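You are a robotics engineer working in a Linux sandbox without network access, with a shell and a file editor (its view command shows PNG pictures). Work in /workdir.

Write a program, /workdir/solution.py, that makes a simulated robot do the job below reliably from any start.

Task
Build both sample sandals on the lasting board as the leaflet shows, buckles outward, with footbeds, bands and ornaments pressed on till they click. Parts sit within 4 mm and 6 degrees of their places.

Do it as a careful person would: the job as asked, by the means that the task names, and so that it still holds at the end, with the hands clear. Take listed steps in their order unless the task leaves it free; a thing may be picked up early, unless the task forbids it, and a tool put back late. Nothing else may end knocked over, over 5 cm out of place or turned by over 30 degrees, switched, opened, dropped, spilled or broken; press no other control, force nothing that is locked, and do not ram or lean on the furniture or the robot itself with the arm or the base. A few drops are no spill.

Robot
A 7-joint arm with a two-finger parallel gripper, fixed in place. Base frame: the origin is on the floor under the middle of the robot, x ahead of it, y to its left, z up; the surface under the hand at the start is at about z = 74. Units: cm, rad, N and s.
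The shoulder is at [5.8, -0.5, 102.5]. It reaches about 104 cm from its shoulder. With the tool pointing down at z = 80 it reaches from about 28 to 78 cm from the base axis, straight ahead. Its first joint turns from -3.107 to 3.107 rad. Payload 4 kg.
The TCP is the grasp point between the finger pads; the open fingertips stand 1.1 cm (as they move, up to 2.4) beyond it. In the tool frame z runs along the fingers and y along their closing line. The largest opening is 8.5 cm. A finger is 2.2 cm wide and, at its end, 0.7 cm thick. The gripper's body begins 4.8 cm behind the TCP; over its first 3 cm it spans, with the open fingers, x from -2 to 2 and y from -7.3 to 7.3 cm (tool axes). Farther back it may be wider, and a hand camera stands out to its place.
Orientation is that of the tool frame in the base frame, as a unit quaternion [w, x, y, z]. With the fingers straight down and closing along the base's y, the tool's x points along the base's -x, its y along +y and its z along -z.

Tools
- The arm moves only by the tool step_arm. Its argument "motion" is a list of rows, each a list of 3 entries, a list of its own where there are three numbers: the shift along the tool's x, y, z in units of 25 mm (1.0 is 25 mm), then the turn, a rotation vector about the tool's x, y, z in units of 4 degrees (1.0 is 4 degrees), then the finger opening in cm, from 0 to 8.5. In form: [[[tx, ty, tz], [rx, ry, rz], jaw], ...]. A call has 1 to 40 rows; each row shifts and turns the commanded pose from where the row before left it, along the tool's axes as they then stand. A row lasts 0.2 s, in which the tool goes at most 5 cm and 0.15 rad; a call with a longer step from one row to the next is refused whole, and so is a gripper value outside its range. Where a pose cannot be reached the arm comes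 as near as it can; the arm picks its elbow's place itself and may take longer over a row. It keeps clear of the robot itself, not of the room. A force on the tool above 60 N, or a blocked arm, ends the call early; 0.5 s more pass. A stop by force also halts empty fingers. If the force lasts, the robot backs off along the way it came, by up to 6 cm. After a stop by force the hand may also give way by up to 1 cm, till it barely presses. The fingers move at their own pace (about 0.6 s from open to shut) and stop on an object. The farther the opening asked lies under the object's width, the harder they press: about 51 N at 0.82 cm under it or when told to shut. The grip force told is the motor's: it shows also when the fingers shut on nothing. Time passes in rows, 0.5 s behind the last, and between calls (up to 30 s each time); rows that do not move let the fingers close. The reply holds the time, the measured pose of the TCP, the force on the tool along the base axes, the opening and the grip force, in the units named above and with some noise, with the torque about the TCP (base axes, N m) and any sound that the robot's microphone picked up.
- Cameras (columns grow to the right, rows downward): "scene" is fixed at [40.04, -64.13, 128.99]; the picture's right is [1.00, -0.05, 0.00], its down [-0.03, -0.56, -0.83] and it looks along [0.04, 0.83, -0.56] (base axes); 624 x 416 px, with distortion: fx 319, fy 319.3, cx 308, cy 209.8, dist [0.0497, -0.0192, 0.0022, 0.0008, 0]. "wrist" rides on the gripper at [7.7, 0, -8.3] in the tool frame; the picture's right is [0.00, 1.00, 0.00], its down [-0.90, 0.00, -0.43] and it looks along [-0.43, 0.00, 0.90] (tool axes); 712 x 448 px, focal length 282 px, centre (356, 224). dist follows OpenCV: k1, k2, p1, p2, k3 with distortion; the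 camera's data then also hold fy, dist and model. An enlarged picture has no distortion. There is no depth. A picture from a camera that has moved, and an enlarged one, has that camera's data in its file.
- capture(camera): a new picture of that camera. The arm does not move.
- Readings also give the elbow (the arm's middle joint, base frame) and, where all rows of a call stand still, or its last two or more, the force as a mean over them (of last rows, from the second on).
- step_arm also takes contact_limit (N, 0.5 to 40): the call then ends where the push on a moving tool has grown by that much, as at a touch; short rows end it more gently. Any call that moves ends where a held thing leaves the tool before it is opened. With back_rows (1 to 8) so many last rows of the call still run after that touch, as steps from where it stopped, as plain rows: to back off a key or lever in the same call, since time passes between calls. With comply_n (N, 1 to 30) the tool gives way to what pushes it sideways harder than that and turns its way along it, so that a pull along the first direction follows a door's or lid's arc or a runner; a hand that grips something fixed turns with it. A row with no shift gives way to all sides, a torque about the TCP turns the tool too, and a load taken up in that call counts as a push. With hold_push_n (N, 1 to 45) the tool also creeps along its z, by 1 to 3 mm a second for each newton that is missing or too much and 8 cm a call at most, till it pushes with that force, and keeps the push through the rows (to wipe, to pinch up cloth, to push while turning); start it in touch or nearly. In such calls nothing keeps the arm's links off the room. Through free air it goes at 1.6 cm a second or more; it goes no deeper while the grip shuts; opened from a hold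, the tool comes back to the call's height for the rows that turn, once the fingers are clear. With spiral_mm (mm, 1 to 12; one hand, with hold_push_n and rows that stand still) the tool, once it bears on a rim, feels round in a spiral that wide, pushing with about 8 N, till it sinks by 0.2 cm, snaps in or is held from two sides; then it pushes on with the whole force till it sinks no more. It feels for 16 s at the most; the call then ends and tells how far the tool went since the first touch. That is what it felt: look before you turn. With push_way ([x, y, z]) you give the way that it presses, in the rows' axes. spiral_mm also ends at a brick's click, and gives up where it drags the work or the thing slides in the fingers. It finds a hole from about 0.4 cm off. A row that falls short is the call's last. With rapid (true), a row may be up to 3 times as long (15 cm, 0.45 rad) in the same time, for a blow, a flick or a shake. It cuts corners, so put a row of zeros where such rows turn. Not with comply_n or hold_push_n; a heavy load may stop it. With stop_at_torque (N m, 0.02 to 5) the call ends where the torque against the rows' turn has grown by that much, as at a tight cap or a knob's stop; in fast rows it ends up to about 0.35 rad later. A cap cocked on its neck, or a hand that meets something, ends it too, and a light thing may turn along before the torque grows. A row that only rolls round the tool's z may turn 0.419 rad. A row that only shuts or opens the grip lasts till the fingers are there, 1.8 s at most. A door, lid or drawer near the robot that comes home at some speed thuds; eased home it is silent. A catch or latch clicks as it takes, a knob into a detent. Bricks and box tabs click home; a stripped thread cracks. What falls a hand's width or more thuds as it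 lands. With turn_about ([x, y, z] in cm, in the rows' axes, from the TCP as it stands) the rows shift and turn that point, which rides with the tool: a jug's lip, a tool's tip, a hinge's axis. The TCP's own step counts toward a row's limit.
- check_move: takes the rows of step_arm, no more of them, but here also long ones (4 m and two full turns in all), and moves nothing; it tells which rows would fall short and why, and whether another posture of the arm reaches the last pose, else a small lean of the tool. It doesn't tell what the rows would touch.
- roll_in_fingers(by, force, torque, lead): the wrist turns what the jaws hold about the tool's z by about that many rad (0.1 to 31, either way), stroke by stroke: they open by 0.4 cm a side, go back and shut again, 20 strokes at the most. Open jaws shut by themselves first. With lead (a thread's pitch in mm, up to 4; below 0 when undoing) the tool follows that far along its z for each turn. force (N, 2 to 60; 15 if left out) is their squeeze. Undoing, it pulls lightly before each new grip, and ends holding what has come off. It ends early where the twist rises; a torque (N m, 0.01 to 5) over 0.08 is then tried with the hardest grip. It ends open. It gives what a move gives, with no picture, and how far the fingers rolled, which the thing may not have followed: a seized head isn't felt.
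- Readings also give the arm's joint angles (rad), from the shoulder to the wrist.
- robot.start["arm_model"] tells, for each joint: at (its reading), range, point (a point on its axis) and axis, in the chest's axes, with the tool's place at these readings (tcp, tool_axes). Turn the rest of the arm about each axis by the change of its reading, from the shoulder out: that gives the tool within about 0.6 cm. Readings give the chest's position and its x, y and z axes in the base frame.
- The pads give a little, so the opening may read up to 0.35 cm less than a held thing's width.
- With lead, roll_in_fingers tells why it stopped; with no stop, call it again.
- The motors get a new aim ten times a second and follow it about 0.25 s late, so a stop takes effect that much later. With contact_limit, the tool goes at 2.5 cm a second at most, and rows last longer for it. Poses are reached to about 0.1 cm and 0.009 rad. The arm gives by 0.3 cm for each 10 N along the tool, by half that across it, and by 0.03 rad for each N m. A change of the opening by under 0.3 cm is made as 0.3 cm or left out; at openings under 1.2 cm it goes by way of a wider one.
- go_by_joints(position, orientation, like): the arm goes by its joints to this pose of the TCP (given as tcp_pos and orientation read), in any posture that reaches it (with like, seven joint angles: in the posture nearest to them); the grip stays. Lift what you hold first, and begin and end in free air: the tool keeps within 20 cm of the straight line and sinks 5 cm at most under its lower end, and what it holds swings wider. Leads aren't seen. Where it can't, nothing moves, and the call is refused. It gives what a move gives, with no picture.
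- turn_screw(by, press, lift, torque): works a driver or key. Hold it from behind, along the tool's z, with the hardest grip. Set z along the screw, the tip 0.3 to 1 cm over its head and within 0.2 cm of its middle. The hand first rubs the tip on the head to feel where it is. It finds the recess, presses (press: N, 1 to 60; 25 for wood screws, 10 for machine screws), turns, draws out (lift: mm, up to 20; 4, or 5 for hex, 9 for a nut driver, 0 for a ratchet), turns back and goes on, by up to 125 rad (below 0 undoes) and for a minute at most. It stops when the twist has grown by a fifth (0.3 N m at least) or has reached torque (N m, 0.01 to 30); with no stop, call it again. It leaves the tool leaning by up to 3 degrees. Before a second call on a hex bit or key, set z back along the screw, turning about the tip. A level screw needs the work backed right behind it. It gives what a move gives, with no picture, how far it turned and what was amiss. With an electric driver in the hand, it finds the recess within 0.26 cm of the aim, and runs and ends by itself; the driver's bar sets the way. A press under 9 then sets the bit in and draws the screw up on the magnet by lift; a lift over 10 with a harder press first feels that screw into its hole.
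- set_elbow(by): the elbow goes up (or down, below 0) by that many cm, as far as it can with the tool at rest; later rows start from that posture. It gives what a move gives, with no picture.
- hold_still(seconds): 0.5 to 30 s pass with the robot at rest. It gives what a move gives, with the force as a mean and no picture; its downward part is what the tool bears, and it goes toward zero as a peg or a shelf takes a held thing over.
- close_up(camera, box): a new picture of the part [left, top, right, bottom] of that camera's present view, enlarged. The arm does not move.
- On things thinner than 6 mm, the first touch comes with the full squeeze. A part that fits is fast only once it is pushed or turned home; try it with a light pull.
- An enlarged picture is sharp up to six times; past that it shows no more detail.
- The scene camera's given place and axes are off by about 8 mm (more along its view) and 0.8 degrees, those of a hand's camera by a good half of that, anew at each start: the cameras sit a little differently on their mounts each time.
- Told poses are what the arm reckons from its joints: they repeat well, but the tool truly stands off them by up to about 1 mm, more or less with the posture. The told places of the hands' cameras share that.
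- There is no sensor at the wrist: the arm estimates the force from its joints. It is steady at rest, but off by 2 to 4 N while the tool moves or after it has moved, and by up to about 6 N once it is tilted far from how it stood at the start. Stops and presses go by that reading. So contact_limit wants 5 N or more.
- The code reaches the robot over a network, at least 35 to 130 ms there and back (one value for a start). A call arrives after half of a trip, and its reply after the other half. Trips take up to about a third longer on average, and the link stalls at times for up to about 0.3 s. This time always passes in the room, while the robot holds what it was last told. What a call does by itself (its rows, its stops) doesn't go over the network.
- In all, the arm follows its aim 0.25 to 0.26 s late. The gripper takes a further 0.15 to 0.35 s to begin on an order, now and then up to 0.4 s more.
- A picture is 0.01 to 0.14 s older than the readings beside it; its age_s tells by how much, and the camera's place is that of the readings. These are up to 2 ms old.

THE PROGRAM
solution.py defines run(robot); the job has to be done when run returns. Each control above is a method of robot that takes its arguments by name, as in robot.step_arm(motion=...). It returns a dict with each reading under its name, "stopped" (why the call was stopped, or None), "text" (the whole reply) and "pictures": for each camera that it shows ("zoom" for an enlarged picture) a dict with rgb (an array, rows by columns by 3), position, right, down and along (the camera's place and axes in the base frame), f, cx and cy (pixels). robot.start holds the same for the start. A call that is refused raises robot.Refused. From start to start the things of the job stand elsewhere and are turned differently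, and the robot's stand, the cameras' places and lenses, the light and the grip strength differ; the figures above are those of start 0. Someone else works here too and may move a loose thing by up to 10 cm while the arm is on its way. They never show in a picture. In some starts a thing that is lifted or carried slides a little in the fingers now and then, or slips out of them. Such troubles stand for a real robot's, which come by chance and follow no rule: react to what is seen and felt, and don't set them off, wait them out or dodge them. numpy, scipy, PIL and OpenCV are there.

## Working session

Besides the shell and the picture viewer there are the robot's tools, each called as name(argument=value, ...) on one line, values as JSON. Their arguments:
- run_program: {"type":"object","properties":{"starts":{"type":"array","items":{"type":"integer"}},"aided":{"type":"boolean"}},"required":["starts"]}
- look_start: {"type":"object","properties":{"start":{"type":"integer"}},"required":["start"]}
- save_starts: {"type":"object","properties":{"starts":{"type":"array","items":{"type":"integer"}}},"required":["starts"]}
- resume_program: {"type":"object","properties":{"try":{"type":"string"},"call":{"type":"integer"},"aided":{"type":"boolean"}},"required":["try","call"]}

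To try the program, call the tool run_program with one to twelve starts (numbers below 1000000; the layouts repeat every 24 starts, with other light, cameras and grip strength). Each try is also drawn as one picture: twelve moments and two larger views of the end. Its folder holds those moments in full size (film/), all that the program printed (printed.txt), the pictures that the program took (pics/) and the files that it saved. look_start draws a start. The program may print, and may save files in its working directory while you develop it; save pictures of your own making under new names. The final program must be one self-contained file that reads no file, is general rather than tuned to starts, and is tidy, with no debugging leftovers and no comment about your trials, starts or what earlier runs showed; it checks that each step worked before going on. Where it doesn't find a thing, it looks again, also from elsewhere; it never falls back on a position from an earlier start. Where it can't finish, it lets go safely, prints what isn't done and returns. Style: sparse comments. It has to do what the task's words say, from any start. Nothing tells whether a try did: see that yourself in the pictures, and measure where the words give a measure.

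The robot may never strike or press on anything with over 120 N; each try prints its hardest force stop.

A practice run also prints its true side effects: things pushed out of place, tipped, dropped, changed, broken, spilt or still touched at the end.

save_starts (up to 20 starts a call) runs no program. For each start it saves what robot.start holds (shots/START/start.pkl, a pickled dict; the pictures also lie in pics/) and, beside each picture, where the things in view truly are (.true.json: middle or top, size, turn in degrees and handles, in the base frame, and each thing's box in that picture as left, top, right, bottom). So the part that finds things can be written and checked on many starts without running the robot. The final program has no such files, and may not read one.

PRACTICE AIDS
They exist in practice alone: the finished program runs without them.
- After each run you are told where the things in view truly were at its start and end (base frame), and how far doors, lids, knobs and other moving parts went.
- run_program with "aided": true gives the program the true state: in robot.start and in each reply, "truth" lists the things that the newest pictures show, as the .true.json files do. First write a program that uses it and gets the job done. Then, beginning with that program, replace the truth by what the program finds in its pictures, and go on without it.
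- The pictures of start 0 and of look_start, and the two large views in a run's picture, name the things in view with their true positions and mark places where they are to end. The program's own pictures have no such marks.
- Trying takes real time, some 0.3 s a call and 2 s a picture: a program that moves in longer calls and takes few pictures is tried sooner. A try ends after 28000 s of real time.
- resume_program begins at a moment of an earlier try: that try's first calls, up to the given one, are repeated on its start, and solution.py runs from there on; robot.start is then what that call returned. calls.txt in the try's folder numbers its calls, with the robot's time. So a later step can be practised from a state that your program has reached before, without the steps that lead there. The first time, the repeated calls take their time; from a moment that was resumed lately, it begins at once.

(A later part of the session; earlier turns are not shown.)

```bash
cd /workdir; cat src/h_find.py src/i_bench.py
```

```text
# ---------------------------------------------------------------- finding things
# Colours are (lightness, greenness, blueness) on a log scale, less those of the table.

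SOLE_TINTS = {('outsole', LEFT): (-0.42, -0.19, -0.54), ('outsole', RIGHT): (-0.67, -0.15, -0.05),
              ('midsole', LEFT): (0.06, -0.07, -0.62), ('midsole', RIGHT): (0.6, -0.15, -0.06),
              ('footbed', LEFT): (0.14, -0.1, -0.57), ('footbed', RIGHT): (0.44, -0.11, -0.16)}
RECESS_TINT = (-0.25, -0.14, 0.19)


def tints(rgb):
    log = np.log(rgb + 6)
    red, green, blue = np.moveaxis(log, -1, 0)
    return np.stack([log.mean(-1), green - (red + blue) / 2, blue - red], -1)


def table_tint(views):
    colours = np.vstack([tints(view.rgb[::3, ::3]).reshape(-1, 3) for view in views])
    green = (colours[:, 1] > 0.09) & (np.abs(colours[:, 2]) < 0.4) & (colours[:, 0] > 3.7)
    if green.mean() < 0.02:
        raise Trouble('the table is not in view')
    return np.median(colours[green], 0)


def in_sight(view, room, points):
    """Which points the view shows, steeply enough and clear of the leaflet."""
    rays = view.camera[:3, 3] - points
    seen = view.shows(points) & (unit(rays)[..., 2] > 0.5)
    for share in np.linspace(0, 1, 30):
        seen &= room.to_leaflet(points + share * rays) > 1.0
    return seen


class Chart:
    """A view redrawn on a level plane around a point."""

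    def __init__(self, view, room, table, middle, half, scale):
        self.view, self.scale, self.z, self.origin = view, scale, middle[2], middle[:2] - half
        count = 4 * int(half * scale / 2)
        self.points = self.places(grid(np.arange(count), np.arange(count))[:, ::-1]).reshape(count, count, 3)
        seen = in_sight(view, room, self.points[2::4, 2::4])
        self.seen = cv2.resize(seen.astype(np.float32), (count, count)) > 0.99
        self.colours = tints(view.sample(view.project(self.points))) - table
        _, green, blue = np.moveaxis(self.colours, -1, 0)
        self.bare = self.seen & (green > -0.06) & (blue > -0.3) & (blue < 0.15)
        if self.bare.sum() > 20 * scale ** 2:
            self.colours[..., 0] -= np.percentile(self.colours[self.bare, 0], 60)

    def places(self, pixels):
        return np.c_[self.origin + (pixels + 0.5) / self.scale, np.full(len(pixels), self.z)]

    def pixels(self, points):
        """Where the camera sees points on the plane."""
        eye = self.view.camera[:3, 3]
        flat = eye + (points - eye) * (self.z - eye[2]) / np.minimum(points[..., 2:] - eye[2], -1)
        return (flat[..., :2] - self.origin) * self.scale - 0.5

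    def like(self, tint):
        return np.clip(2.5 - np.linalg.norm((self.colours - tint) / (0.25, 0.04, 0.08), axis=-1), 0, 1) * self.seen

    def outlines(self, hulls, T):
        faces = []
        for hull in hulls:
            low, high = (self.pixels(apply(T, ring)) for ring in hull)
            faces += [low, high, *np.stack([low, high, np.roll(high, 1, 0), np.roll(low, 1, 0)], 1)]
        return faces

    def mask(self, hulls, T):
        return drawn(self.outlines(hulls, T), self.seen.shape) > 0

    def blobs(self, mask, least, most=np.inf):
        """The pixels of each patch whose area lies in the given range."""
        _, labels, stats, _ = cv2.connectedComponentsWithStats(mask.astype(np.uint8))
        areas = stats[:, cv2.CC_STAT_AREA] / self.scale ** 2
        return [labels == k for k in range(1, len(areas)) if least < areas[k] < most]

    def matches(self, evidence, hulls, poses, rim, within=None):
        """For each pose: how well the outline can be slid onto the evidence, and the pose that gives."""
        found = []
        for T in poses:
            outlines = self.outlines(hulls, T)
            corners = np.vstack(outlines)
            low = np.floor(corners.min(0) - rim * self.scale - 1)
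            size = np.ceil(corners.max(0) + rim * self.scale + 2 - low).astype(int)
            inside = drawn([outline - low for outline in outlines], size[::-1])
            around = swollen(drawn([hull_of(corners - low)], size[::-1]), rim * self.scale)
            hit, near = (cv2.filter2D(evidence.astype(np.float32), -1, kernel.astype(np.float32),
                                      borderType=cv2.BORDER_CONSTANT) for kernel in (inside, around))
            score = 2 * hit / (inside.sum() + near) * (1 if within is None else within)
            at = np.unravel_index(score.argmax(), score.shape)[::-1]
            found.append((score.max(), shift(*(at - size // 2 - low) / self.scale) @ T))
        return sorted(found, key=lambda match: -match[0])


def fit_level(views, shape, guess, play, angle, others=(), search=True):
    """Like fit, for a thing that can only slide and turn on a level surface."""
    middle = shape.points.mean(0)
    return fit(views, shape, guess, [play, play, 0.02, 0.001, 0.001, angle], pose(guess[:3, :3].T, middle), others, search)


def spot_board(chart, shape):
    """The board's pose if the chart shows it."""
    hulls = [[np.c_[outline, np.full(len(outline), BOARD_TOP)]] * 2 for outline in recesses()]
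    poses = [planar(*chart.view.camera[:2, 3], yaw) for yaw in np.radians(range(0, 360, 5))]
    fits = []
    for score, T in chart.matches(chart.like(RECESS_TINT), hulls, poses, 1.0)[:1]:
        for yaw in (0, np.pi) if score > 0.5 else ():
            with contextlib.suppress(Trouble):
                fits.append(fit([chart.view], shape, T @ planar(0, 0, yaw, 0), [1.5, 1.5, 0.4, 0.01, 0.01, 0.07]))
    T, share = max(fits, key=lambda found: found[1], default=(None, 0))
    return T if share > 0.45 else None


def spot_sole(chart, free, part, twin=None):
    """How well the chart shows the sole, and where. twin is the sole of like colour and outline, if there is one."""
    evidence = chart.like(SOLE_TINTS[part.kind, part.side]) * free
    poses = [planar(*chart.view.camera[:2, 3], yaw) for yaw in np.radians(range(0, 360, 6))]
    for _ in range(2):
        if evidence.sum() < 70 * chart.scale ** 2:
            break
        score, guess = chart.matches(evidence, part.shape.hulls[:1], poses, 0.6)[0]
        if score < 0.65:
            break
        with contextlib.suppress(Trouble):
            T, share = max((fit_level([chart.view], part.shape, guess @ planar(0, 0, yaw, 0), 1.2, 0.08)
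                            for yaw in (0, np.pi)), key=lambda found: found[1])
            if share > 0.5 and (twin is None or darkness(chart.view, part, T) > darkness(chart.view, twin, T)):
                return score + share, T
        evidence = evidence * ~chart.mask(part.shape.hulls, guess)
    return 0, None


def darkness(view, part, T):
    """How much darker than the rest of its top a sole is where its holes or slots should be."""
    holes = ([(x, 0) for x in PEGS] if part.kind == 'midsole' else
             [(x, part.side * y + leg) for x, y, half, _, _ in BANDS.values() for leg in (-half, half)])
    points = apply(T, np.c_[holes, np.full(len(holes), 0.9)][:, None] + grid((0, 1.9), (0,), (0,)))
    light = tints(view.sample(view.project(points)))[view.shows(points).all(1), :, 0]
    return np.median(light[:, 1] - light[:, 0]) if len(light) else 0


def buckle_righted(view, part, T):
    """The pose T of a part; for a buckle band turned half round if the buckle shows on the other leg."""
    if part.kind != 'buckle band':
        return T
    other = T @ pose(HALF_TURN)
    this_leg, other_leg = (support([view], part.shape, place, marks=True) for place in (T, other))
    log('buckle', round(this_leg, 2), round(other_leg, 2))  #DEV
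    return other if other_leg > this_leg + 0.1 else T


def identify(chart, evidence, place, parts):
    """Which of the small parts lies at the place, and how."""
    within = np.linalg.norm(chart.points - place, axis=-1) < 3.5
    guesses, fits = [], []
    for part in {part.kind: part for part in parts}.values():
        for rest in part.rests:
            span = 360 // len(part.symmetries) if rest[2, 2] > 0.9 else 360
            poses = [planar(*place[:2], yaw) @ rest for yaw in np.radians(range(0, span, 10))]
            guesses.append((*chart.matches(evidence, part.shape.hulls, poses, 0.7, within)[0], part))
    for score, guess, part in guesses:
        if score > max(0.5, max(other[0] for other in guesses) - 0.2):
            with contextlib.suppress(Trouble):
                T, share = fit_level([chart.view], part.shape, guess, 0.4, 0.15)
                trim = support([chart.view], part.shape, T, marks=True) if part.kind in BANDS else 0.5
                fits += [(score + 2 * share + 0.4 * trim, T, part.kind, part.shape)] * int(share > 0.4)
    if not fits:
        return None, None
    _, T, kind, shape = max(fits, key=lambda found: found[0])
    blue = np.median(chart.colours[chart.mask(shape.hulls, T), 2])
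    side = LEFT if {'concho': blue < -0.35, 'flower': blue > -0.45}.get(kind, blue < -0.02) else RIGHT
    return next((part for part in parts if (part.kind, part.side) == (kind, side)), None), T


# ---------------------------------------------------------------- the bench

LEAFLET_BEFORE_BOARD = 20.8
LAST_HEIGHT, TALLEST = 8.0, 27.0


def patch(T, xs, ys):
    """Points over a rectangle of the plane of T."""
    return apply(T, grid(np.linspace(*xs, 5), np.linspace(*ys, 5), (0,)))


def clumps(points, size):
    """Splits points into groups no bigger than size."""
    while len(points) > 15:
        end = points[np.linalg.norm(points - points.mean(0), axis=1).argmax()]
        near = np.linalg.norm(points - end, axis=1) < size
        yield points[near]
        points = points[~near]


def narrow_end(points):
    """The heading in which a long patch of centred points tapers."""
    axis = np.linalg.eigh(points.T @ points)[1][:, -1]
    return heading(axis * np.sum((points @ axis) ** 3))


class Bench:
    """Keeps track of what lies where, and moves the arm between it."""

    def __init__(self, robot):
        self.arm = Arm(robot)
        self.eyes = Eyes(self.arm)
        self.camera = np.array(robot.start['pictures']['scene']['position'])
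        self.parts, self.board_shape, self.last_shape = make_parts(), board_shape(), last_shape()
        self.board = self.leaflet = self.table = self.edge = None
        self.lasts = []
        self.in_hand = self.held = None

    def room(self, without=None):
        if self.edge is None:
            return Room(self.camera, self.leaflet, TABLE + (TALLEST if self.leaflet is None else LAST_HEIGHT))
        room = Room(self.camera, self.leaflet)
        room.heights[drawn([(hull_of((self.edge[:, None] + circle(12)).reshape(-1, 2)) + EXTENT) / CELL],
                           room.heights.shape) == 0] = TABLE + TALLEST
        room.add(self.board_shape, self.board)
        for place in self.lasts:
            room.add(self.last_shape, shift(z=1) @ place, 1.0)
        for part in self.parts:
            if part not in (without, self.in_hand) and part.pose is not None:
                room.add(part.shape, part.pose)
        return room

    def load(self):
        return None if self.in_hand is None else apply(self.held, self.in_hand.points)

    def go(self, target):
        for joints in self.room().route(self.arm.joints, joints_for(target)[0], self.arm.gap, self.load()):
            if self.arm.swing(joints):
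                raise Trouble(f'the arm stopped on its way: {self.arm.stopped}')

    def look_at(self, points, distance, **wishes):
        self.go(self.eyes.viewpoint(self.room(), points, distance, **wishes))
        return self.eyes.look(points)

    def chart(self, view, middle, half, scale):
        return Chart(view, Room(self.camera, self.leaflet), self.table, np.r_[middle[:2], TABLE + 1], half, scale)

    def find_board(self):
        self.arm.glide(shift(z=max(2, TABLE + TALLEST + 9 - self.arm.tool[2, 3])) @ self.arm.tool, OPEN)
        start = heading(self.arm.tool[:3, 3] - SHOULDER)
        ways = np.r_[np.clip(start, -2.4, 0.6), np.arange(1.2, -2.8, -0.5)]
        for way in [ways[0], *sorted(ways[1:], key=lambda other: abs(other - start))]:
            with contextlib.suppress(Trouble):
                view = self.look_at(patch(planar(*SHOULDER[:2], way), (45, 80), (-40, 40)), 48, yaw=way)
                self.table = table_tint([view])
                self.board = spot_board(self.chart(view, view.camera[:3, 3], 60, 2), self.board_shape)
                if self.board is not None:
                    self.board = planar(*self.board[:2, 3], heading(self.board[:, 0]))
                    return
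        raise Trouble('the lasting board was not found')

    def find_leaflet(self, views):
        """The leaflet stands before the board; its edges tell exactly where."""
        shape, usual = leaflet_shape(), self.board @ shift(-LEAFLET_BEFORE_BOARD)
        best = usual, 0.5
        for play, angle in ((1.5, 0.03), (5, 0.12), (11, 0.25)):
            with contextlib.suppress(Trouble):
                found = fit_level(views, shape, usual, play, angle)
                best = max(best, found, key=lambda other: other[1])
            if best[1] > 0.7:
                break
        self.leaflet = best[0]

    def calibrate(self, views):
        for yaw, distance in ((0, 24), (1.6, 27), (-1.6, 27), (2.5, 30)):
            views.append(self.look_at(patch(self.board @ shift(z=BOARD_TOP), (-13, 13), (-11, 11)), distance,
                                      yaw=heading(self.board[:, 0]) + yaw))
        for play in (1.2, 0.25):
            good = []
            for view in views:
                with contextlib.suppress(Trouble):
                    place, share = fit([view], self.board_shape, self.board, np.array([1, 1, 0.5, 0.01, 0.01, 0.03]) * play)
                    good += [(view, place)] * int(share > 0.6)
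            if len(good) < 3:
                raise Trouble('the lasting board was not seen well enough')
            self.board = self.eyes.calibrate([view for view, _ in good], self.board_shape, [place for _, place in good])
            for view in views:
                view.camera = view.told @ self.eyes.correction

    def overview(self, across):
        return self.look_at(patch(self.board, (-40, 26), (across - 21, across + 21)), 48)

    def get_bearings(self):
        self.find_board()
        middle = self.look_at(patch(self.board, (-26, 14), (-24, 24)), 48)
        self.find_leaflet([middle])
        sides = [self.overview(across) for across in (-38, 38)]
        self.calibrate([middle])
        views = [middle, *sides]
        for view in views:
            view.camera = view.told @ self.eyes.correction
        self.find_leaflet(views)
        self.map_table(views)
        self.sweep(views)
        checkpoint(self, 'survey')  #DEV

    def survey(self):
        if self.edge is not None: return  #DEV
        for tries_left in (2, 1, 0):
            try:
                return self.get_bearings()
            except Trouble:
                if not tries_left:
                    raise

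    def map_table(self, views):
        """Finds the table's outline and the lasts on it."""
        charts = [self.chart(view, self.board[:3, 3], 80, 3) for view in views]
        bare = cv2.erode(np.any([chart.bare & (np.abs(chart.colours[..., 0]) < 0.6) for chart in charts], 0).astype(np.uint8),
                         np.ones((3, 3)))
        self.edge = hull_of(charts[0].points[max(charts[0].blobs(bare, 100), key=np.sum)])
        found = []
        for chart in charts:
            yellow = chart.seen & (chart.colours[..., 2] < -0.75) & (chart.colours[..., 1] > 0) & self.on_table(chart)
            for blob in chart.blobs(yellow, 30):
                middle = chart.points[blob].mean(0)
                poses = [planar(*middle[:2], narrow_end(chart.points[blob] - middle) + yaw)
                         for yaw in np.radians(range(-18, 19, 6))]
                found.append(chart.matches(blob, self.last_shape.hulls, poses, 1.0)[0])
        self.lasts = []
        for _, place in sorted(found, key=lambda match: -match[0]):
            if all(apart(place, other)[0] > 7 for other in self.lasts):
                self.lasts.append(place)

    def on_table(self, chart):
        return drawn([(self.edge - chart.origin) * chart.scale - 0.5], chart.seen.shape) > 0

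    def unexplained(self, chart, margin):
        """Where the chart shows the table, or something on it that is not yet known."""
        known = chart.mask(self.board_shape.hulls, self.board)
        for place in self.lasts:
            known |= swollen(chart.mask(self.last_shape.hulls, place), 0.4 * chart.scale)
        for part in self.parts:
            if part.pose is not None:
                known |= chart.mask(part.shape.hulls, part.pose)
        return chart.seen & self.on_table(chart) & ~swollen(known, margin * chart.scale)

    def lost(self, kinds):
        return [part for part in self.parts if part.pose is None and part.kind in kinds]

    def sweep(self, views):
        """Searches the views, and then the parts of the table that have been seen least, until no part is lost."""
        spots = grid(np.arange(-110, 110, 3.0), np.arange(-110, 110, 3.0), (TABLE + 1,))
        room = self.room()
        inside = drawn([(self.edge + EXTENT) / CELL], room.heights.shape)[tuple(cells(spots).T[::-1])] > 0
        spots = spots[inside & (room.to_leaflet(spots) > 1) & (np.linalg.norm(spots - SHOULDER, axis=1) < 106)]
        near = np.linalg.norm(spots[:, None] - spots, axis=2) < 17
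        doubt, fresh = np.ones(len(spots)), views
        for _ in range(8):
            self.search(fresh)
            if all(part.pose is not None for part in self.parts):
                return
            for view in fresh:
                doubt[np.all([in_sight(view, room, spots + way) for way in grid((-2, 2), (-2, 2), (0,))], 0)] *= 0.1
            chosen = near[(near @ doubt).argmax()]
            chosen = chosen & (doubt > 0.5 * doubt[chosen].max())
            doubt[chosen] *= 0.5
            views, fresh = [*views], []
            with contextlib.suppress(Trouble):
                fresh.append(self.look_at(spots[chosen], 40, avoid=views))
            views += fresh

    def search(self, views):
        """Finds the lost parts that the views show, going closer for the small ones."""
        charts = [self.chart(view, view.camera[:3, 3], 1.2 * (view.camera[2, 3] - TABLE), 2.5) for view in views]
        for part in self.lost(THICKNESS):
            twins = [other for other in self.parts if part.base and other.base and other.kind in THICKNESS
                     and other.side == part.side and other is not part]
            part.pose = max((spot_sole(chart, self.unexplained(chart, 0), part, *twins) for chart in charts),
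                            key=lambda found: found[0], default=(0, None))[1]
        places = []
        for view in views:
            chart = self.chart(view, view.camera[:3, 3], 1.1 * (view.camera[2, 3] - TABLE), 5)
            odd = self.unexplained(chart, 0.7) & ~chart.bare & (cv2.erode(self.on_table(chart).astype(np.uint8), np.ones((9, 9))) > 0)
            for blob in chart.blobs(swollen(odd, 1), 2.5, 70):
                for points in clumps(chart.points[blob & odd], 8.5):
                    place = (points.min(0) + points.max(0)) / 2
                    places.append((unit(view.camera[:3, 3] - place)[2], place, points))
        left = []
        for _, place, points in sorted(places, key=lambda found: -found[0]):
            if all(np.linalg.norm(place - other) > 2.5 for other, _ in left):
                left.append((place, points))
        while left and self.lost([*BANDS, *ORNAMENTS]):
            place, points = left.pop(np.argmin([np.linalg.norm(other - self.arm.tool[:3, 3]) for other, _ in left]))
            if not self.accounted_for(points):
                with contextlib.suppress(Trouble):
                    self.examine(place, np.linalg.norm(points - place, axis=1).max() + 2.5)

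    def accounted_for(self, points):
        known = [apply(part.pose, part.points) for part in self.parts if part.pose is not None and part.kind not in THICKNESS]
        return bool(known) and (KDTree(np.vstack(known)[:, :2]).query(points[:, :2])[0] < 1.5).mean() > 0.8

    def examine(self, place, radius):
        """Looks closely at a place and notes the small parts there."""
        self.go(self.eyes.viewpoint(self.hands_high(), patch(shift(*place), *[(-radius, radius)] * 2), 27))
        chart = self.chart(self.eyes.look(patch(shift(*place), *[(-radius, radius)] * 2)), place, radius + 1, 10)
        for _ in range(3):
            evidence = self.unexplained(chart, 0.1) & ~chart.bare
            blobs = chart.blobs(swollen(self.unexplained(chart, 0.5) & evidence, 2), 3.5)
            middles = [(chart.points[blob].min(0) + chart.points[blob].max(0)) / 2 for blob in blobs]
            for middle in sorted(middles, key=lambda other: np.linalg.norm(other - place)):
                if np.linalg.norm(middle - place) < radius - 1.5:
                    part, T = identify(chart, evidence, middle, [p for p in self.parts if p.kind not in THICKNESS])
                    if part is not None and not part.done:
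                        part.pose = T
                        break
            else:
                return

    def hands_high(self):
        """The room as it is while some parts may stand anywhere."""
        room = self.room()
        np.maximum(room.heights, TABLE + 6, out=room.heights)
        return room
```

```bash
cd /workdir; cat src/j_plan.py src/z_run.py; cat tmp/dbg.py
```

```text
# ---------------------------------------------------------------- choosing grasps

RISE = 6.5
REGRASP_COST = 2.0
PRESS_GAP = 0.8
THIN = 1.0


def opening(width):
    return min(OPEN, round(width + 1.4, 1))


def corner_heights(tools, widths):
    """How high the lowest corner of the gripping fingers is."""
    return tools[..., 2, 3] + fingertip(widths - 0.2) * tools[..., 2, 2] - 1.1 * np.abs(tools[..., 2, 0])


def reach_costs(part, places, lean_cost=1.0):
    """The cost of each grasp of the part at each place, as far as the arm and the surface under the part go."""
    tools = places[:, None] @ part.grasps
    floor = (places[:, 2, :3] @ part.points.T).min(1) + places[:, 2, 3]
    fine = ((tools[..., 2, 2] < -0.47) & (corner_heights(tools, part.widths) > floor[:, None] + 0.1)
            & (tools[..., 2, :] @ [10, 0, -7.9, 1] > TABLE + 0.6)
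            & ((part.widths > THIN) | (np.abs(places[:, 2, :1]) > 0.9)))
    costs = np.full(fine.shape, np.inf)
    if fine.any():
        (low, slack), (high, more) = joints_for(tools[fine]), joints_for(shift(z=RISE) @ tools[fine])
        slack = np.where(np.abs(high - low).max(1) < 0.7, np.minimum(slack, more), -1)
        costs[fine] = np.where(slack > 0, 4 * np.maximum(0.25 - slack, 0), np.inf)
    return costs + part.costs + lean_cost * np.arccos(np.clip(-tools[..., 2, 2], -1, 1)) ** 2


def free_costs(room, part, place, lean_cost=1.0):
    """The cost of each grasp of the part at one place, infinite where the arm or the hand would touch something."""
    costs = reach_costs(part, place[None], lean_cost)[0]
    for width in np.unique(part.widths):
        some = np.isfinite(costs) & (part.widths == width)
        if some.any():
            tools = place @ part.grasps[some]
            snug = np.where(room.allows(tools, opening(width) + 0.8 * (opening(width) < 7.7)), 0, 0.3)
            costs[some] += np.where(room.allows(tools, opening(width)), snug, np.inf)
    return costs


def elbow_room(room, edge):
    """For each cell of the table, how far away the nearest thing is."""
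    taken = (room.heights > TABLE + 0.1) | (drawn([(edge + EXTENT) / CELL], room.heights.shape) == 0)
    foot = apply(room.leaflet, grid((1.5, LEAFLET_SIDE[-1, 0]), (-LEAFLET_WIDTH / 2, LEAFLET_WIDTH / 2), (0,)))
    taken |= drawn([(hull_of(foot) + EXTENT) / CELL], taken.shape) > 0
    return cv2.distanceTransform((~taken).astype(np.uint8), cv2.DIST_L2, 3) * CELL


def spare_places(room, part, edge):
    """Poses in which the part could be put down on the table for another grasp, and what each costs."""
    clear = elbow_room(room, edge)
    spots = grid(np.arange(-90, 90, 2.0), np.arange(-90, 90, 2.0), (0,))
    radius = np.linalg.norm(spots[:, :2] - SHOULDER[:2], axis=1)
    keep = (radius > 36) & (radius < 84) & (clear[tuple(cells(spots).T[::-1])] > 2.5)
    spots, radius = spots[keep], radius[keep]
    places, costs = [], []
    for rest, yaw in itertools.product(part.rests, np.radians(range(0, 360, 15))):
        turned = planar(0, 0, yaw) @ rest
        at = cells(spots[:, None] + apply(turned, part.points[::2]))
        margin = clear[at[..., 1], at[..., 0]].min(1)
        cost = (np.exp(-margin / 2) + np.abs(radius - 56) / 60
                + np.linalg.norm(spots[:, :2] - part.pose[:2, 3], axis=1) / 150)
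        cost[margin < 1.2] = np.inf
        for _ in range(10):
            if not np.isfinite(cost).any():
                break
            best = cost.argmin()
            places.append(shift(*spots[best]) @ turned)
            costs.append(cost[best])
            cost[np.linalg.norm(spots - spots[best], axis=1) < 8] = np.inf
    return np.array(places).reshape(-1, 4, 4), np.array(costs)


def plan_transfer(room, part, here, final, edge):
    """The first move on the cheapest way to the part's seat: a grasp, and where to put it down (None: on its seat).

    here and final are the costs of the grasps where the part lies and on its seat.
    """
    if (here + final).min() < REGRASP_COST + final.min() + 0.7:
        return (here + final).argmin(), None
    if not np.isfinite(here).any() or not np.isfinite(final).any():
        raise Trouble('it cannot be gripped')
    places, extra = spare_places(room, part, edge)
    there, checked = reach_costs(part, places), np.zeros(len(places), bool)
    for _ in range(400):
        holding, resting = [final], []
        for _ in range(3 * (len(places) > 0)):
            resting.append((there + holding[-1]).min(1) + extra + REGRASP_COST)
            holding.append((there + resting[-1][:, None]).min(0))
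        totals = here + np.array(holding)
        stops, first = np.unravel_index(totals.argmin(), totals.shape)
        if np.isinf(totals.min()):
            break
        way, grasp = [], first
        for left in range(stops - 1, -1, -1):
            way.append((there[:, grasp] + resting[left]).argmin())
            grasp = (there[way[-1]] + holding[left]).argmin()
        if checked[way].all():
            return first, places[way[0]] if way else None
        for k in way:
            there[k], checked[k] = free_costs(room, part, places[k]), True
    raise Trouble('no way to turn it round was found')


def fingertip_poses(point, yaws):
    """Tool poses, upright ones first, that set the nearly shut fingertips on a point of a level surface."""
    lean, yaw = grid(np.radians(sorted(range(-42, 61, 3), key=abs)), yaws).T
    R = pointing_down(yaw, lean)
    tools = pose(R, point + 1.1 * np.sign(lean)[:, None] * R[..., 0] - fingertip(PRESS_GAP) * R[..., 2])
    return tools[joints_for(tools)[1] > 0]


def first_allowed(room, tools, gap, moves, load=None):
    """The first of the tool poses from which each of the moves leads to a free pose."""
    for some in np.array_split(tools, len(tools) // 40 + 1):
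        for move in moves:
            some = some[room.allows(shift(*move) @ some, gap, load)]
        if len(some):
            return some[0]
    return None


def dragged(part, spot, way):
    """The poses through which the part goes when a spot of it is dragged by way; it trails behind that spot."""
    middle = apply(part.pose, part.shape.points.mean(0))
    lever = np.linalg.norm((middle - spot)[:2])
    angle = (heading(spot - middle) - heading(way) + np.pi) % (2 * np.pi) - np.pi
    share = np.linspace(0, 1, 9)[1:]
    turned = (2 * np.arctan(np.tan(angle / 2) * np.exp(-share * np.linalg.norm(way) / lever)) - angle) * (lever > 2.5)
    return pose(turn(Z, turned), spot + share[:, None] * way) @ shift(*-spot) @ part.pose


def plan_drag(room, part, final, edge, worst):
    """A tool pose on top of the part and a shift that drags it to where its grasp costs less than worst."""
    clear, alone = elbow_room(room, edge), Room(room.camera)
    alone.add(part.shape, part.pose)
    spots = apply(part.pose, grid((-7.2, 0, 4.5) if part.kind in THICKNESS else (0,), (0,), part.top[2:]))

    def margin(places):
        at = cells(part.points[::2] @ np.swapaxes(places[:, :3, :3], 1, 2) + places[:, None, :3, 3])
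        return clear[at[..., 1], at[..., 0]].min(1)

    options, now = [], margin(part.pose[None])[0]
    for spot, yaw, length in itertools.product(spots, np.radians(range(0, 360, 20)), (5, 9, 14)):
        way = length * turn(Z, yaw) @ X
        places = dragged(part, spot, way)
        if margin(places).min() >= min(now - 0.2, 0.8) and margin(places)[-1] > 1.2:
            cost = (reach_costs(part, places[-1:])[0] + final).min()
            options.append((cost + length / 20 + np.exp(-margin(places)[-1] / 1.5), spot, way, places[-1]))
    for cost, spot, way, place in sorted(options, key=lambda option: option[0]):
        if cost < worst:
            tools = fingertip_poses(spot, heading(spot - SHOULDER) + np.radians(range(-90, 270, 30)))
            tools = tools[alone.hand_clearance(shift(z=0.2) @ tools, PRESS_GAP)[0] > 0]
            tool = first_allowed(room, tools, PRESS_GAP, [0 * Z, RISE * Z, way / 2, way, way + 3 * Z])
            if tool is not None and (free_costs(room, part, place) + final).min() < worst:
                return tool, way
    return None


def run(robot):
    builder = begin(robot, Builder)  #DEV builder = Builder(robot)
    try:
        builder.survey()
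        for part in builder.parts:
            builder.add(part)
        for part in builder.check():
            print(f'The {part.name} went on, but was not seen to sit right at the end.')
    except (Trouble, robot.Refused) as trouble:
        print(f'Stopped: {trouble}.')
    with contextlib.suppress(Trouble, robot.Refused):
        builder.stand_clear()
    missing = [part.name for part in builder.parts if not part.done]
    print(f"Not done: {', '.join(missing)}." if missing else 'Both sandals are built.')
    dump(builder)  #DEV


import pickle, base64, time as _time
VIEWS, CALLS, LAST, LOG = [], [0], [0], open('log.txt', 'w')
def log(*a):
    print(f'[{CALLS[0]}]', *a, file=LOG, flush=True)
def show(T):
    return 'None' if T is None else f'({T[0,3]:.2f},{T[1,3]:.2f},{T[2,3]:.2f} y{np.degrees(heading(T[:,1])):.1f} t{np.degrees(np.arccos(min(1,T[2,2]))):.1f})'
def tw(T):
    v = untwist(T); return '[%.2f %.2f %.2f | %.1f %.1f %.1f]' % (*v[:3], *np.degrees(v[3:]))
class Proxy:
    def __init__(s, robot):
        s.r, s.start, s.Refused = robot, robot.start, robot.Refused
    def __getattr__(s, name):
        def call(**k):
            if name == 'go_by_joints': log('    swing', np.round(LAST[0], 2).tolist(), '->', np.round(k['like'], 2).tolist(), np.round(k['position'], 1).tolist())
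            try: out = getattr(s.r, name)(**k)
            except s.r.Refused as e:
                log(name, 'REFUSED', e); raise
            CALLS[0] += 1
            LAST[0] = out.get('joint angles', LAST[0])
            if name in ('step_arm', 'hold_still') or out['stopped']:
                extra = [l for l in out['text'].split('\n') if l.split(':')[0] not in ('time','tcp_pos','orientation','contact_force','moment','finger_gap','finger_force','joint angles','elbow','chest position','chest axes')]
                log('   ', name, len(k.get('motion', [])), {a: (np.round(b, 2).tolist()) for a, b in k.items() if a not in ('motion','like','position','orientation')} or '', out['tcp_pos'], 'F', out['contact_force'], 'gap', out['finger_gap'], out['finger_force'], out['stopped'] or '', *extra)
            return out
        return call
_look = Eyes.look
def look(self, points=None):
    v = _look(self, points); v.call = CALLS[0]; log('view', len(VIEWS)); VIEWS.append(v); return v
Eyes.look = look
def brief(b):
    return dict(board=b.board, leaflet=b.leaflet, table=b.table, edge=b.edge, lasts=b.lasts, camera=b.camera, correction=b.eyes.correction, mount=b.eyes.mount,
                poses=[p.pose for p in b.parts], done=[p.done for p in b.parts], joints=b.arm.joints, aim=b.arm.aim, jaw=b.arm.jaw, call=CALLS[0])
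def dump(b, name='state.pkl'):
    pickle.dump(dict(brief(b), views=[dict(v.__dict__, rgb=v.rgb.round().astype(np.uint8)) for v in VIEWS]), open(name, 'wb'))
CKS = {}
def checkpoint(b, why=''):
    CKS[CALLS[0]] = pickle.dumps(brief(b)); pickle.dump(CKS, open('cks.pkl', 'wb')); log('CHECKPOINT', why)
def begin(robot, cls):
    r = Proxy(robot)
    if 'RESUME' not in globals(): return cls(r)
    d = pickle.loads(base64.b64decode(RESUME)); CALLS[0] = d['call']
    r.start = dict(r.hold_still(seconds=0.5), pictures=r.capture(camera='wrist')['pictures']); r.start['pictures']['scene'] = dict(position=d['camera'])
    b = cls(r)
    for k in 'board leaflet table edge lasts'.split(): setattr(b, k, d[k])
    b.eyes.correction, b.eyes.mount, b.arm.aim, b.arm.jaw = d['correction'], d['mount'], d['aim'], d['jaw']
    for p, T, dn in zip(b.parts, d['poses'], d['done']): p.pose, p.done = T, dn
    return b
```

```bash
cd /workdir; cat src/k_work.py
```

```text
# ---------------------------------------------------------------- building

TRIES = 14
SQUEEZE = 1.0
GUIDE_FORCE, FULL_FORCE = 16.0, 48.0


def padded(points, margin=1.0):
    return (points[:, None] + grid((-margin, margin), (-margin, margin), (0,))).reshape(-1, 3)


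class Builder(Bench):
    """Puts the parts on, one by one."""

    def seat(self, part):
        return (part.base.pose if part.base else self.board) @ part.seat

    def miss(self, part, place):
        """How far a part at the place is from its seat at most: sideways, and in height."""
        here = apply(place, part.points)
        errors = [np.abs(here - apply(self.seat(part) @ turned, part.points)) for turned in part.symmetries]
        return min((np.linalg.norm(error[:, :2], axis=1).max(), error[:, 2].max()) for error in errors)

    def around(self, part):
        """The parts already on the same sandal, which may hide this one."""
        return [(other.shape, other.pose) for other in self.parts if other.done and other is not part]

    def add(self, part):
        if part.done: return  #DEV
        for _ in range(TRIES):
            try:
                if self.in_hand is not None:
                    self.put_aside()
                if part.pose is None:
                    self.find(part)
                self.advance(part)
            except Trouble as trouble:
                print(f'{part.name}: {trouble}')
                log('TROUBLE', trouble)  #DEV
                self.regain_balance()
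            checkpoint(self, part.name)  #DEV
            if part.done:
                return
        raise Trouble(f'the {part.name} would not go on')

    def regain_balance(self):
        """After a trouble: notes whether the part is still in the hand, and draws the hand up."""
        if self.in_hand is not None and self.width > THIN and not self.arm.squeezing:
            self.in_hand.pose = self.in_hand = None
        if self.arm.tool[2, 3] < TABLE + 16:
            self.arm.glide(shift(z=3) @ self.arm.aim)

    def find(self, part):
        self.arm.grip(OPEN)
        near = self.arm.tool[:3, 3] * [1, 1, 0] + TABLE * Z
        self.sweep([self.look_at(patch(shift(*near), (-18, 18), (-18, 18)), 42)])
        if part.pose is None:
            self.forget_near(near, np.inf)
            raise Trouble('it was not found')

    def advance(self, part):
        """Brings the part one move nearer to its seat."""
        sideways, height = self.miss(part, part.pose)
        if sideways < 0.5 and height < 0.9 and part.presses < 3:
            return self.press_home(part)
        if sideways < 0.3 and height < 0.25:
            part.done = True
            return print(f'{part.name}: it sits home, but no click was heard')
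        room = self.room(part)
        final = free_costs(room, part, self.seat(part), 2.0)[part.twins].min(0)
        here = free_costs(room, part, part.pose)
        direct = (here + final).min()
        log('advance', part.name, show(part.pose), 'direct', round(direct, 2), 'here', round(here.min(), 2), 'final', round(final.min(), 2))  #DEV
        if part.kind not in BANDS and (np.isinf(here).all() or part.kind in THICKNESS and direct > final.min() + 1.5):
            worst = min(direct - 0.7, final.min() + 2.5) if np.isfinite(here).any() else np.inf
            for costs in (final, np.zeros(len(final))):
                drag = plan_drag(room, part, costs, self.edge, worst)
                if drag is not None:
                    return self.drag(part, *drag)
                if np.isfinite(here).any():
                    break
        grasp, place = plan_transfer(room, part, here, final, self.edge)
        self.pick(part, grasp)
        if place is None:
            self.mount(part)
        else:
            self.put_down(place)

    def sighted(self, part, view, least):
        """Measures a resting part anew, if the view shows it near where it was last seen."""
        for play, angle in ((0.6, 0.1), (1.8, 0.35)):
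            with contextlib.suppress(Trouble):
                place, share = fit_level([view], part.shape, part.pose, play, angle, self.around(part))
                log('sight', show(part.pose), show(place), round(share, 2))  #DEV
                if share > least:
                    part.pose = buckle_righted(view, part, place)
                    return True
        return False

    def approach(self, part, grasp):
        """Brings the hand over a resting part, making sure that this still lies where it was seen."""
        expected = apply(part.pose, part.points)
        self.go(shift(z=RISE) @ part.pose @ grasp)
        hidden = self.eyes.misses(apply(inv(self.arm.tool), expected)).mean() > 0.5
        seen = not hidden and self.sighted(part, self.eyes.look(padded(expected, 1.5)), 0.62)
        if not seen and not self.sighted(part, self.look_at(padded(expected, 2.5), 30), 0.5):
            part.pose = None
            raise Trouble('it is not where it was')
        moved = np.linalg.norm(apply(part.pose, part.points) - expected, axis=1).max()
        goal = part.pose @ grasp
        if moved > 3 or moved > 0.5 and not self.room(part).allows(goal[None], self.arm.jaw, over=-0.1)[0]:
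            raise Trouble('it lies otherwise than was thought')
        if not seen:
            self.go(shift(z=RISE) @ goal)
        self.arm.move(shift(z=RISE - 1) @ goal)
        return goal

    def forget_near(self, place, reach=16):
        for part in self.parts:
            if not part.done and part.pose is not None and np.linalg.norm(part.pose[:2, 3] - place[:2]) < reach:
                part.pose = None

    def drag(self, part, tool, way):
        log('drag', show(tool), way.round(1))  #DEV
        arm = self.arm
        arm.grip(PRESS_GAP)
        tool = self.approach(part, inv(part.pose) @ tool)
        arm.touch(shift(z=1) @ tool, step=0.4)
        if arm.tool[2, 3] < tool[2, 3] + 1.4:
            arm.touch(shift(z=0.2 - part.top[2]) @ tool)
        part.pose = None
        if abs(arm.tool[2, 3] - tool[2, 3]) > 0.45:
            raise Trouble('the fingers did not come down on its top')
        arm.move(shift(z=-0.15) @ arm.aim)
        arm.move(shift(*way) @ arm.aim, step=0.6)
        arm.move(shift(z=3.5) @ arm.aim)
        self.find(part)

    def pick(self, part, choice):
        arm, grasp, width = self.arm, part.grasps[choice], part.widths[choice]
        log('pick', grasp[:3, 3].round(2), 'width', round(width, 2), 'lean', np.degrees(np.arctan2((part.pose @ grasp)[2, 0], -(part.pose @ grasp)[2, 2])).round())  #DEV
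        arm.grip(opening(width))
        goal = self.approach(part, grasp)
        # If it has to be picked up again, other grasps get their turn.
        part.costs = part.costs + 0.2 * (np.abs(part.grasps - grasp).max((1, 2)) < 0.7) * (part.picks > 0)
        part.picks += 1
        arm.touch(goal, step=0.4)
        if arm.tool[2, 3] > goal[2, 3] + 0.35:
            self.forget_near(goal[:3, 3])
            raise Trouble('the fingers came down on something')
        arm.grip(width - SQUEEZE)
        if abs(arm.gap - width) > 1 or width > THIN and not arm.squeezing:
            part.pose = None
            arm.grip(opening(width))
            raise Trouble('the fingers missed it')
        held = inv(arm.tool) @ part.pose
        self.in_hand, self.width, self.picked_at = part, width, goal
        self.held = shift(y=-(held @ grasp)[1, 3]) @ held
        arm.move(shift(z=RISE) @ arm.aim, step=1.5)

    def weigh_up(self, view):
        """Measures how the part sits in the fingers; it may have slid and swung about their closing line."""
        part, expected = self.in_hand, view.tool @ self.held
        squeezed = (self.arm.gap - 0.16) / self.width if part.kind == 'outsole' else 1
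        shape, pinch = part.shape.squeezed(self.held, squeezed), inv(self.held) @ shift(z=fingertip(self.width) - 0.5)
        frame = pinch @ pose(turn(Y, np.arctan2(pinch[2, 0], pinch[2, 2])))
        guesses = [(expected, [0.3, 0.2, 0.25, 0.02, 0.03, 0.025]), (expected, [0.6, 0.15, 0.3, 0.03, 0.1, 0.2])]
        guesses += [(expected @ frame @ pose(turn(Y, swing)) @ inv(frame), [1.1, 0.15, 1.2, 0.03, 0.1, 0.04])
                    for swing in np.radians(sorted(range(-40, 41, 8), key=abs))]
        place, share = None, 0
        for k, (guess, spread) in enumerate(guesses):
            with contextlib.suppress(Trouble):
                found = fit([view], shape, guess, spread, frame, self.around(part))
                place, share = found if found[1] > share + 0.04 * (k > 0) else (place, share)
            if share > 0.87:
                break
        log('in hand', k, place is not None and tw(inv(view.tool) @ place @ inv(self.held)), round(share, 2))  #DEV
        if share < 0.65:
            raise Trouble('it has slid in the fingers')
        self.held = inv(view.tool) @ place
        if buckle_righted(view, part, place) is not place:
            raise Trouble('its buckle is on the other side')

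    def let_go(self):
        part, arm = self.in_hand, self.arm
        part.pose, self.in_hand = arm.tool @ self.held, None
        arm.grip(opening(self.width))
        arm.move(shift(z=RISE) @ arm.aim)

    def put_down(self, place):
        part, arm = self.in_hand, self.arm
        log('put down', show(place))  #DEV
        self.go(shift(z=4) @ place @ inv(self.held))
        if self.width > THIN:
            self.weigh_up(self.eyes.look(padded(apply(arm.tool, self.load()))))
        goal = place @ inv(self.held)
        arm.move(shift(z=3) @ goal)
        arm.touch(shift(z=0.6) @ goal, step=0.4)
        if arm.tool[2, 3] > goal[2, 3] + 0.9:
            self.forget_near(place[:3, 3])
            raise Trouble('something lies where it was to be put down')
        arm.touch(shift(z=-0.15) @ goal)
        self.let_go()
        part.pose = place

    def put_aside(self):
        """Puts the part back where it was picked up, however it sits in the fingers."""
        part, sag = self.in_hand, TABLE - apply(self.picked_at, self.load())[:, 2].min()
        self.go(shift(z=4 + max(sag, 0)) @ self.picked_at)
        self.arm.touch(self.picked_at, step=0.3)
        self.let_go()
        part.pose = None

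    def hidden_share(self, tool, points):
        """How many of the points the hand and its load would hide from the camera."""
        eye, local = self.eyes.mount[:3, 3], apply(inv(tool), points)
        rays = local[:, None] + np.linspace(0, 1, 100)[:, None] * (eye - local)[:, None]
        return np.mean(self.eyes.misses(local) | self.in_hand.shape.contains(apply(inv(self.held), rays)).any(1))

    def hover(self, part):
        """Holds the part above its seat so that the camera sees both; returns which way round it will go on."""
        room, seat = self.room(), self.seat(part)
        goals = seat @ part.symmetries @ inv(self.held)
        feet = apply(seat, part.points[part.points[:, 2] < 0.01]) + part.depth * Z
        joints, slack = joints_for(goals)
        costs = (np.arccos(np.clip(-goals[:, 2, 2], -1, 1)) ** 2 + 4 * np.maximum(0.25 - slack, 0)
                 + 0.03 * np.abs(joints - self.arm.joints).max(1))
        for k in np.argsort(costs):
            if not room.allows(goals[k][None], opening(self.width), over=-0.25)[0]:
                continue
            heights, ahead = part.depth + np.array([3, 4.5, 2]), unit(goals[k][:3, 0] * [1, 1, 0])
            if part.kind in THICKNESS:
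                offsets = [seat[:3, 1] * way * 7.5 + up * Z for way in (-part.side, part.side) for up in heights]
            else:
                offsets = [across * np.cross(Z, ahead) - back * ahead + up * Z
                           for across, back, up in grid((0, 2.5, -2.5), (3, 2, 4.5, 1, 0, -2), heights)]
                offsets.sort(key=lambda offset: self.hidden_share(shift(*offset) @ goals[k], feet) // 0.26)
            for offset in offsets:
                tools = pose(p=offset * grid((0, 0.5, 1), (0,), (1,))[:, [0, 0, 2]]) @ goals[k]
                if room.allows(tools, self.arm.gap, self.load(), over=0.3).all():
                    log('hover', (offset @ goals[k][:3, :3]).round(1))  #DEV
                    self.go(tools[-1])
                    return part.symmetries[k], offset[2]
        raise Trouble('it cannot be put on as it is held')

    def sight_base(self, part, view):
        """Measures the base in the same picture as the held part, so that the camera's errors cancel."""
        base = part.base if part.base and part.base.base else None
        shape, expected = (base.shape, base.pose) if base else (self.board_shape, self.board)
        others = [(part.shape, view.tool @ self.held), *self.around(base)]
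        place, share = fit([view], shape, expected, [0.5, 0.5, 0.15, 0.005, 0.005, 0.02], shift(*shape.points.mean(0)), others)
        log('base', show(expected), tw(inv(expected) @ place), round(share, 2))  #DEV
        if share < 0.45:
            raise Trouble('its base is not where it was')
        for other in self.parts:
            if other.done and (base is None or other.side == part.side):
                other.pose = place @ inv(expected) @ other.pose
        if base is None:
            self.board = place

    def push_on(self, part, goal):
        """Lowers the held part onto its seat and presses; tells whether it has gone in far enough to be let go."""
        arm, clicks, home = self.arm, self.arm.clicks, goal[2, 3]
        entered = home + (0.17 if part.kind in ORNAMENTS else 0.35 if part.base else 0.55)

        def on_rim():
            return arm.clicks == clicks and entered - 0.05 < arm.tool[2, 3] < home + part.depth + 0.3

        arm.touch(shift(z=part.depth + 0.5) @ goal, step=0.4)
        if arm.tool[2, 3] < home + part.depth + 0.9:
            arm.glide(rest=1)
            arm.touch(shift(z=-0.2) @ goal)
        log('touched', (arm.tool - goal)[:3, 3].round(2))  #DEV
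        if part.base and on_rim():
            arm.press(GUIDE_FORCE, home + 0.12)
            log('guided', (arm.tool - goal)[:3, 3].round(2))  #DEV
        if part.base and on_rim():
            arm.feel_round(GUIDE_FORCE)
            log('felt', (arm.tool - goal)[:3, 3].round(2))  #DEV
        went_in = arm.tool[2, 3] < entered
        if went_in and part.clicks and arm.clicks == clicks:
            force = arm.press(FULL_FORCE, home - 0.3)
            log('pressed', (arm.tool - goal)[:3, 3].round(2), force.round())  #DEV
        part.clicked, part.presses = arm.clicks > clicks, 0
        if went_in and part.clicks and not part.clicked:
            # It may only have given way in the fingers.
            self.weigh_up(self.eyes.look(padded(apply(arm.tool, self.load()))))
            sideways, height = self.miss(part, arm.tool @ self.held)
            log('unclicked', round(sideways, 2), round(height, 2))  #DEV
            went_in = sideways < 0.5 and height < part.depth - 0.15
        return went_in or part.clicked

    def mount(self, part):
        arm = self.arm
        for _ in range(4):
            turned, height = self.hover(part)
            view = self.eyes.look(padded(np.vstack([apply(T, part.points) for T in (arm.tool @ self.held, self.seat(part))]), 1.5))
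            self.weigh_up(view)
            if part.kind in ORNAMENTS and (self.picked_at @ self.held)[2, 2] < 0.97:
                raise Trouble('it has tipped in the fingers')
            self.sight_base(part, view)
            goal = self.seat(part) @ turned @ inv(self.held)
            if not self.room().allows(goal[None], opening(self.width), over=-0.25)[0]:
                continue
            arm.move(shift(z=height) @ goal)
            if self.push_on(part, goal):
                self.let_go()
                part.pose = self.seat(part) @ turned
                return self.inspect(part)
            arm.move(shift(z=height + goal[2, 3] - arm.aim[2, 3]) @ arm.aim, step=0.6)
        raise Trouble('it does not go in')

    def inspect(self, part):
        """Measures a part that has just been put on."""
        view = self.eyes.look(padded(apply(part.pose, part.points)))
        expected, others, best = part.pose, self.around(part), (None, 0)
        frame, rise = shift(*part.shape.points.mean(0)), 0.05 if part.clicked else 0.2
        for play, angle, search in ((0.1, 0.01, False), (0.5, 0.05, True)):
            found = fit([view], part.shape, expected, [play, play, rise, 0.01, 0.01, angle], frame, others, search)
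            best = max(best, found, key=lambda other: other[1])
            log('inspect', tw(inv(self.seat(part)) @ best[0]), round(best[1], 2))  #DEV
            if best[1] > 0.75:
                break
        part.pose = best[0] if best[1] > 0.55 else expected if part.clicked else None
        if part.pose is None:
            raise Trouble('it is not on its seat')
        sideways, height = self.miss(part, part.pose)
        log('miss', round(sideways, 2), round(height, 2), part.clicked)  #DEV
        part.done = part.clicked or (not part.clicks and sideways < (0.35 if part.base else 0.21) and height < 0.3)

    def press_home(self, part):
        """Presses on top of a part that sits on its seat; an outsole is also eased into its recess."""
        arm, clicks, seat = self.arm, self.arm.clicks, self.seat(part)
        spots = [part.top] if part.base else [part.top + x * X for x in (-9.5, 0, 3)]
        spot = max(spots, key=lambda spot: np.linalg.norm(apply(seat, spot) - apply(part.pose, spot)))
        point, along = apply(part.pose, spot), heading(seat[:, 0])
        tool = first_allowed(self.room(part), fingertip_poses(point, [along, along + np.pi]), PRESS_GAP, [0 * Z, RISE * Z])
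        if tool is None:
            raise Trouble('its top cannot be reached')
        arm.grip(PRESS_GAP)
        self.go(shift(z=3) @ tool)
        arm.move(shift(z=1.5) @ tool, rest=1)
        arm.touch(shift(z=-0.5) @ tool)
        if not part.base:
            way = (apply(seat, spot) - point) * [1, 1, 0]
            arm.move(shift(z=-0.15) @ arm.aim)
            arm.move(shift(*(way + 0.15 * unit(way))) @ arm.aim, step=0.15, rest=1)
        elif arm.clicks == clicks:
            arm.press(FULL_FORCE + 3 * part.presses if part.clicks else GUIDE_FORCE, tool[2, 3] - 1.5)
        part.presses += 1
        part.clicked = arm.clicks > clicks
        if part.clicked:
            part.pose = shift(z=(seat - part.pose)[2, 3]) @ part.pose
        arm.move(shift(z=RISE) @ arm.aim)
        arm.grip(OPEN)
        self.inspect(part)

    def check(self):
        """Looks the finished sandals over against the board; returns the parts that do not sit right."""
        self.arm.grip(OPEN)
        area = patch(self.board @ shift(z=BOARD_TOP + 3), (-13, 13), (-11, 11))
        views = [self.look_at(area, 25, yaw=heading(self.board[:, 0]) + yaw) for yaw in (0, np.pi / 2)]
        misses = {part: np.inf for part in self.parts if part.clicks}
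        for view in views:
            board = fit([view], self.board_shape, self.board, [0.5, 0.5, 0.15, 0.005, 0.005, 0.02], others=self.around(None))[0]
            for part in misses:
                seat = functools.reduce(np.matmul, [other.seat for other in [part, *part.bases()][::-1]], board)
                with contextlib.suppress(Trouble):
                    place, share = fit([view], part.shape, board @ inv(self.board) @ part.pose,
                                       [0.3, 0.3, 0.1, 0.01, 0.01, 0.05], others=self.around(part))
                    log('check', part.name, tw(inv(seat) @ place), round(share, 2))  #DEV
                    if share > 0.5:
                        off = (place - seat)[:3, 3]
                        misses[part] = min(misses[part], max(np.hypot(*off[:2]), abs(off[2])))
        return [part for part in misses if misses[part] > 0.4]

    def stand_clear(self):
        """Leaves the hand empty, open and well above the bench."""
        arm = self.arm
        if self.in_hand is not None:
            try:
                self.put_aside()
            except Trouble:
                arm.glide(shift(z=TABLE - arm.tool[2, 3]) @ arm.tool, step=0.5, contact_limit=6)
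                self.let_go()
        if arm.tool[2, 3] < TABLE + 20:
            for up in (14, 9, 4):
                if self.room().allows(shift(z=up) @ arm.aim[None], arm.jaw)[0]:
                    arm.glide(shift(z=up) @ arm.aim)
                    break
        arm.grip(OPEN)
```

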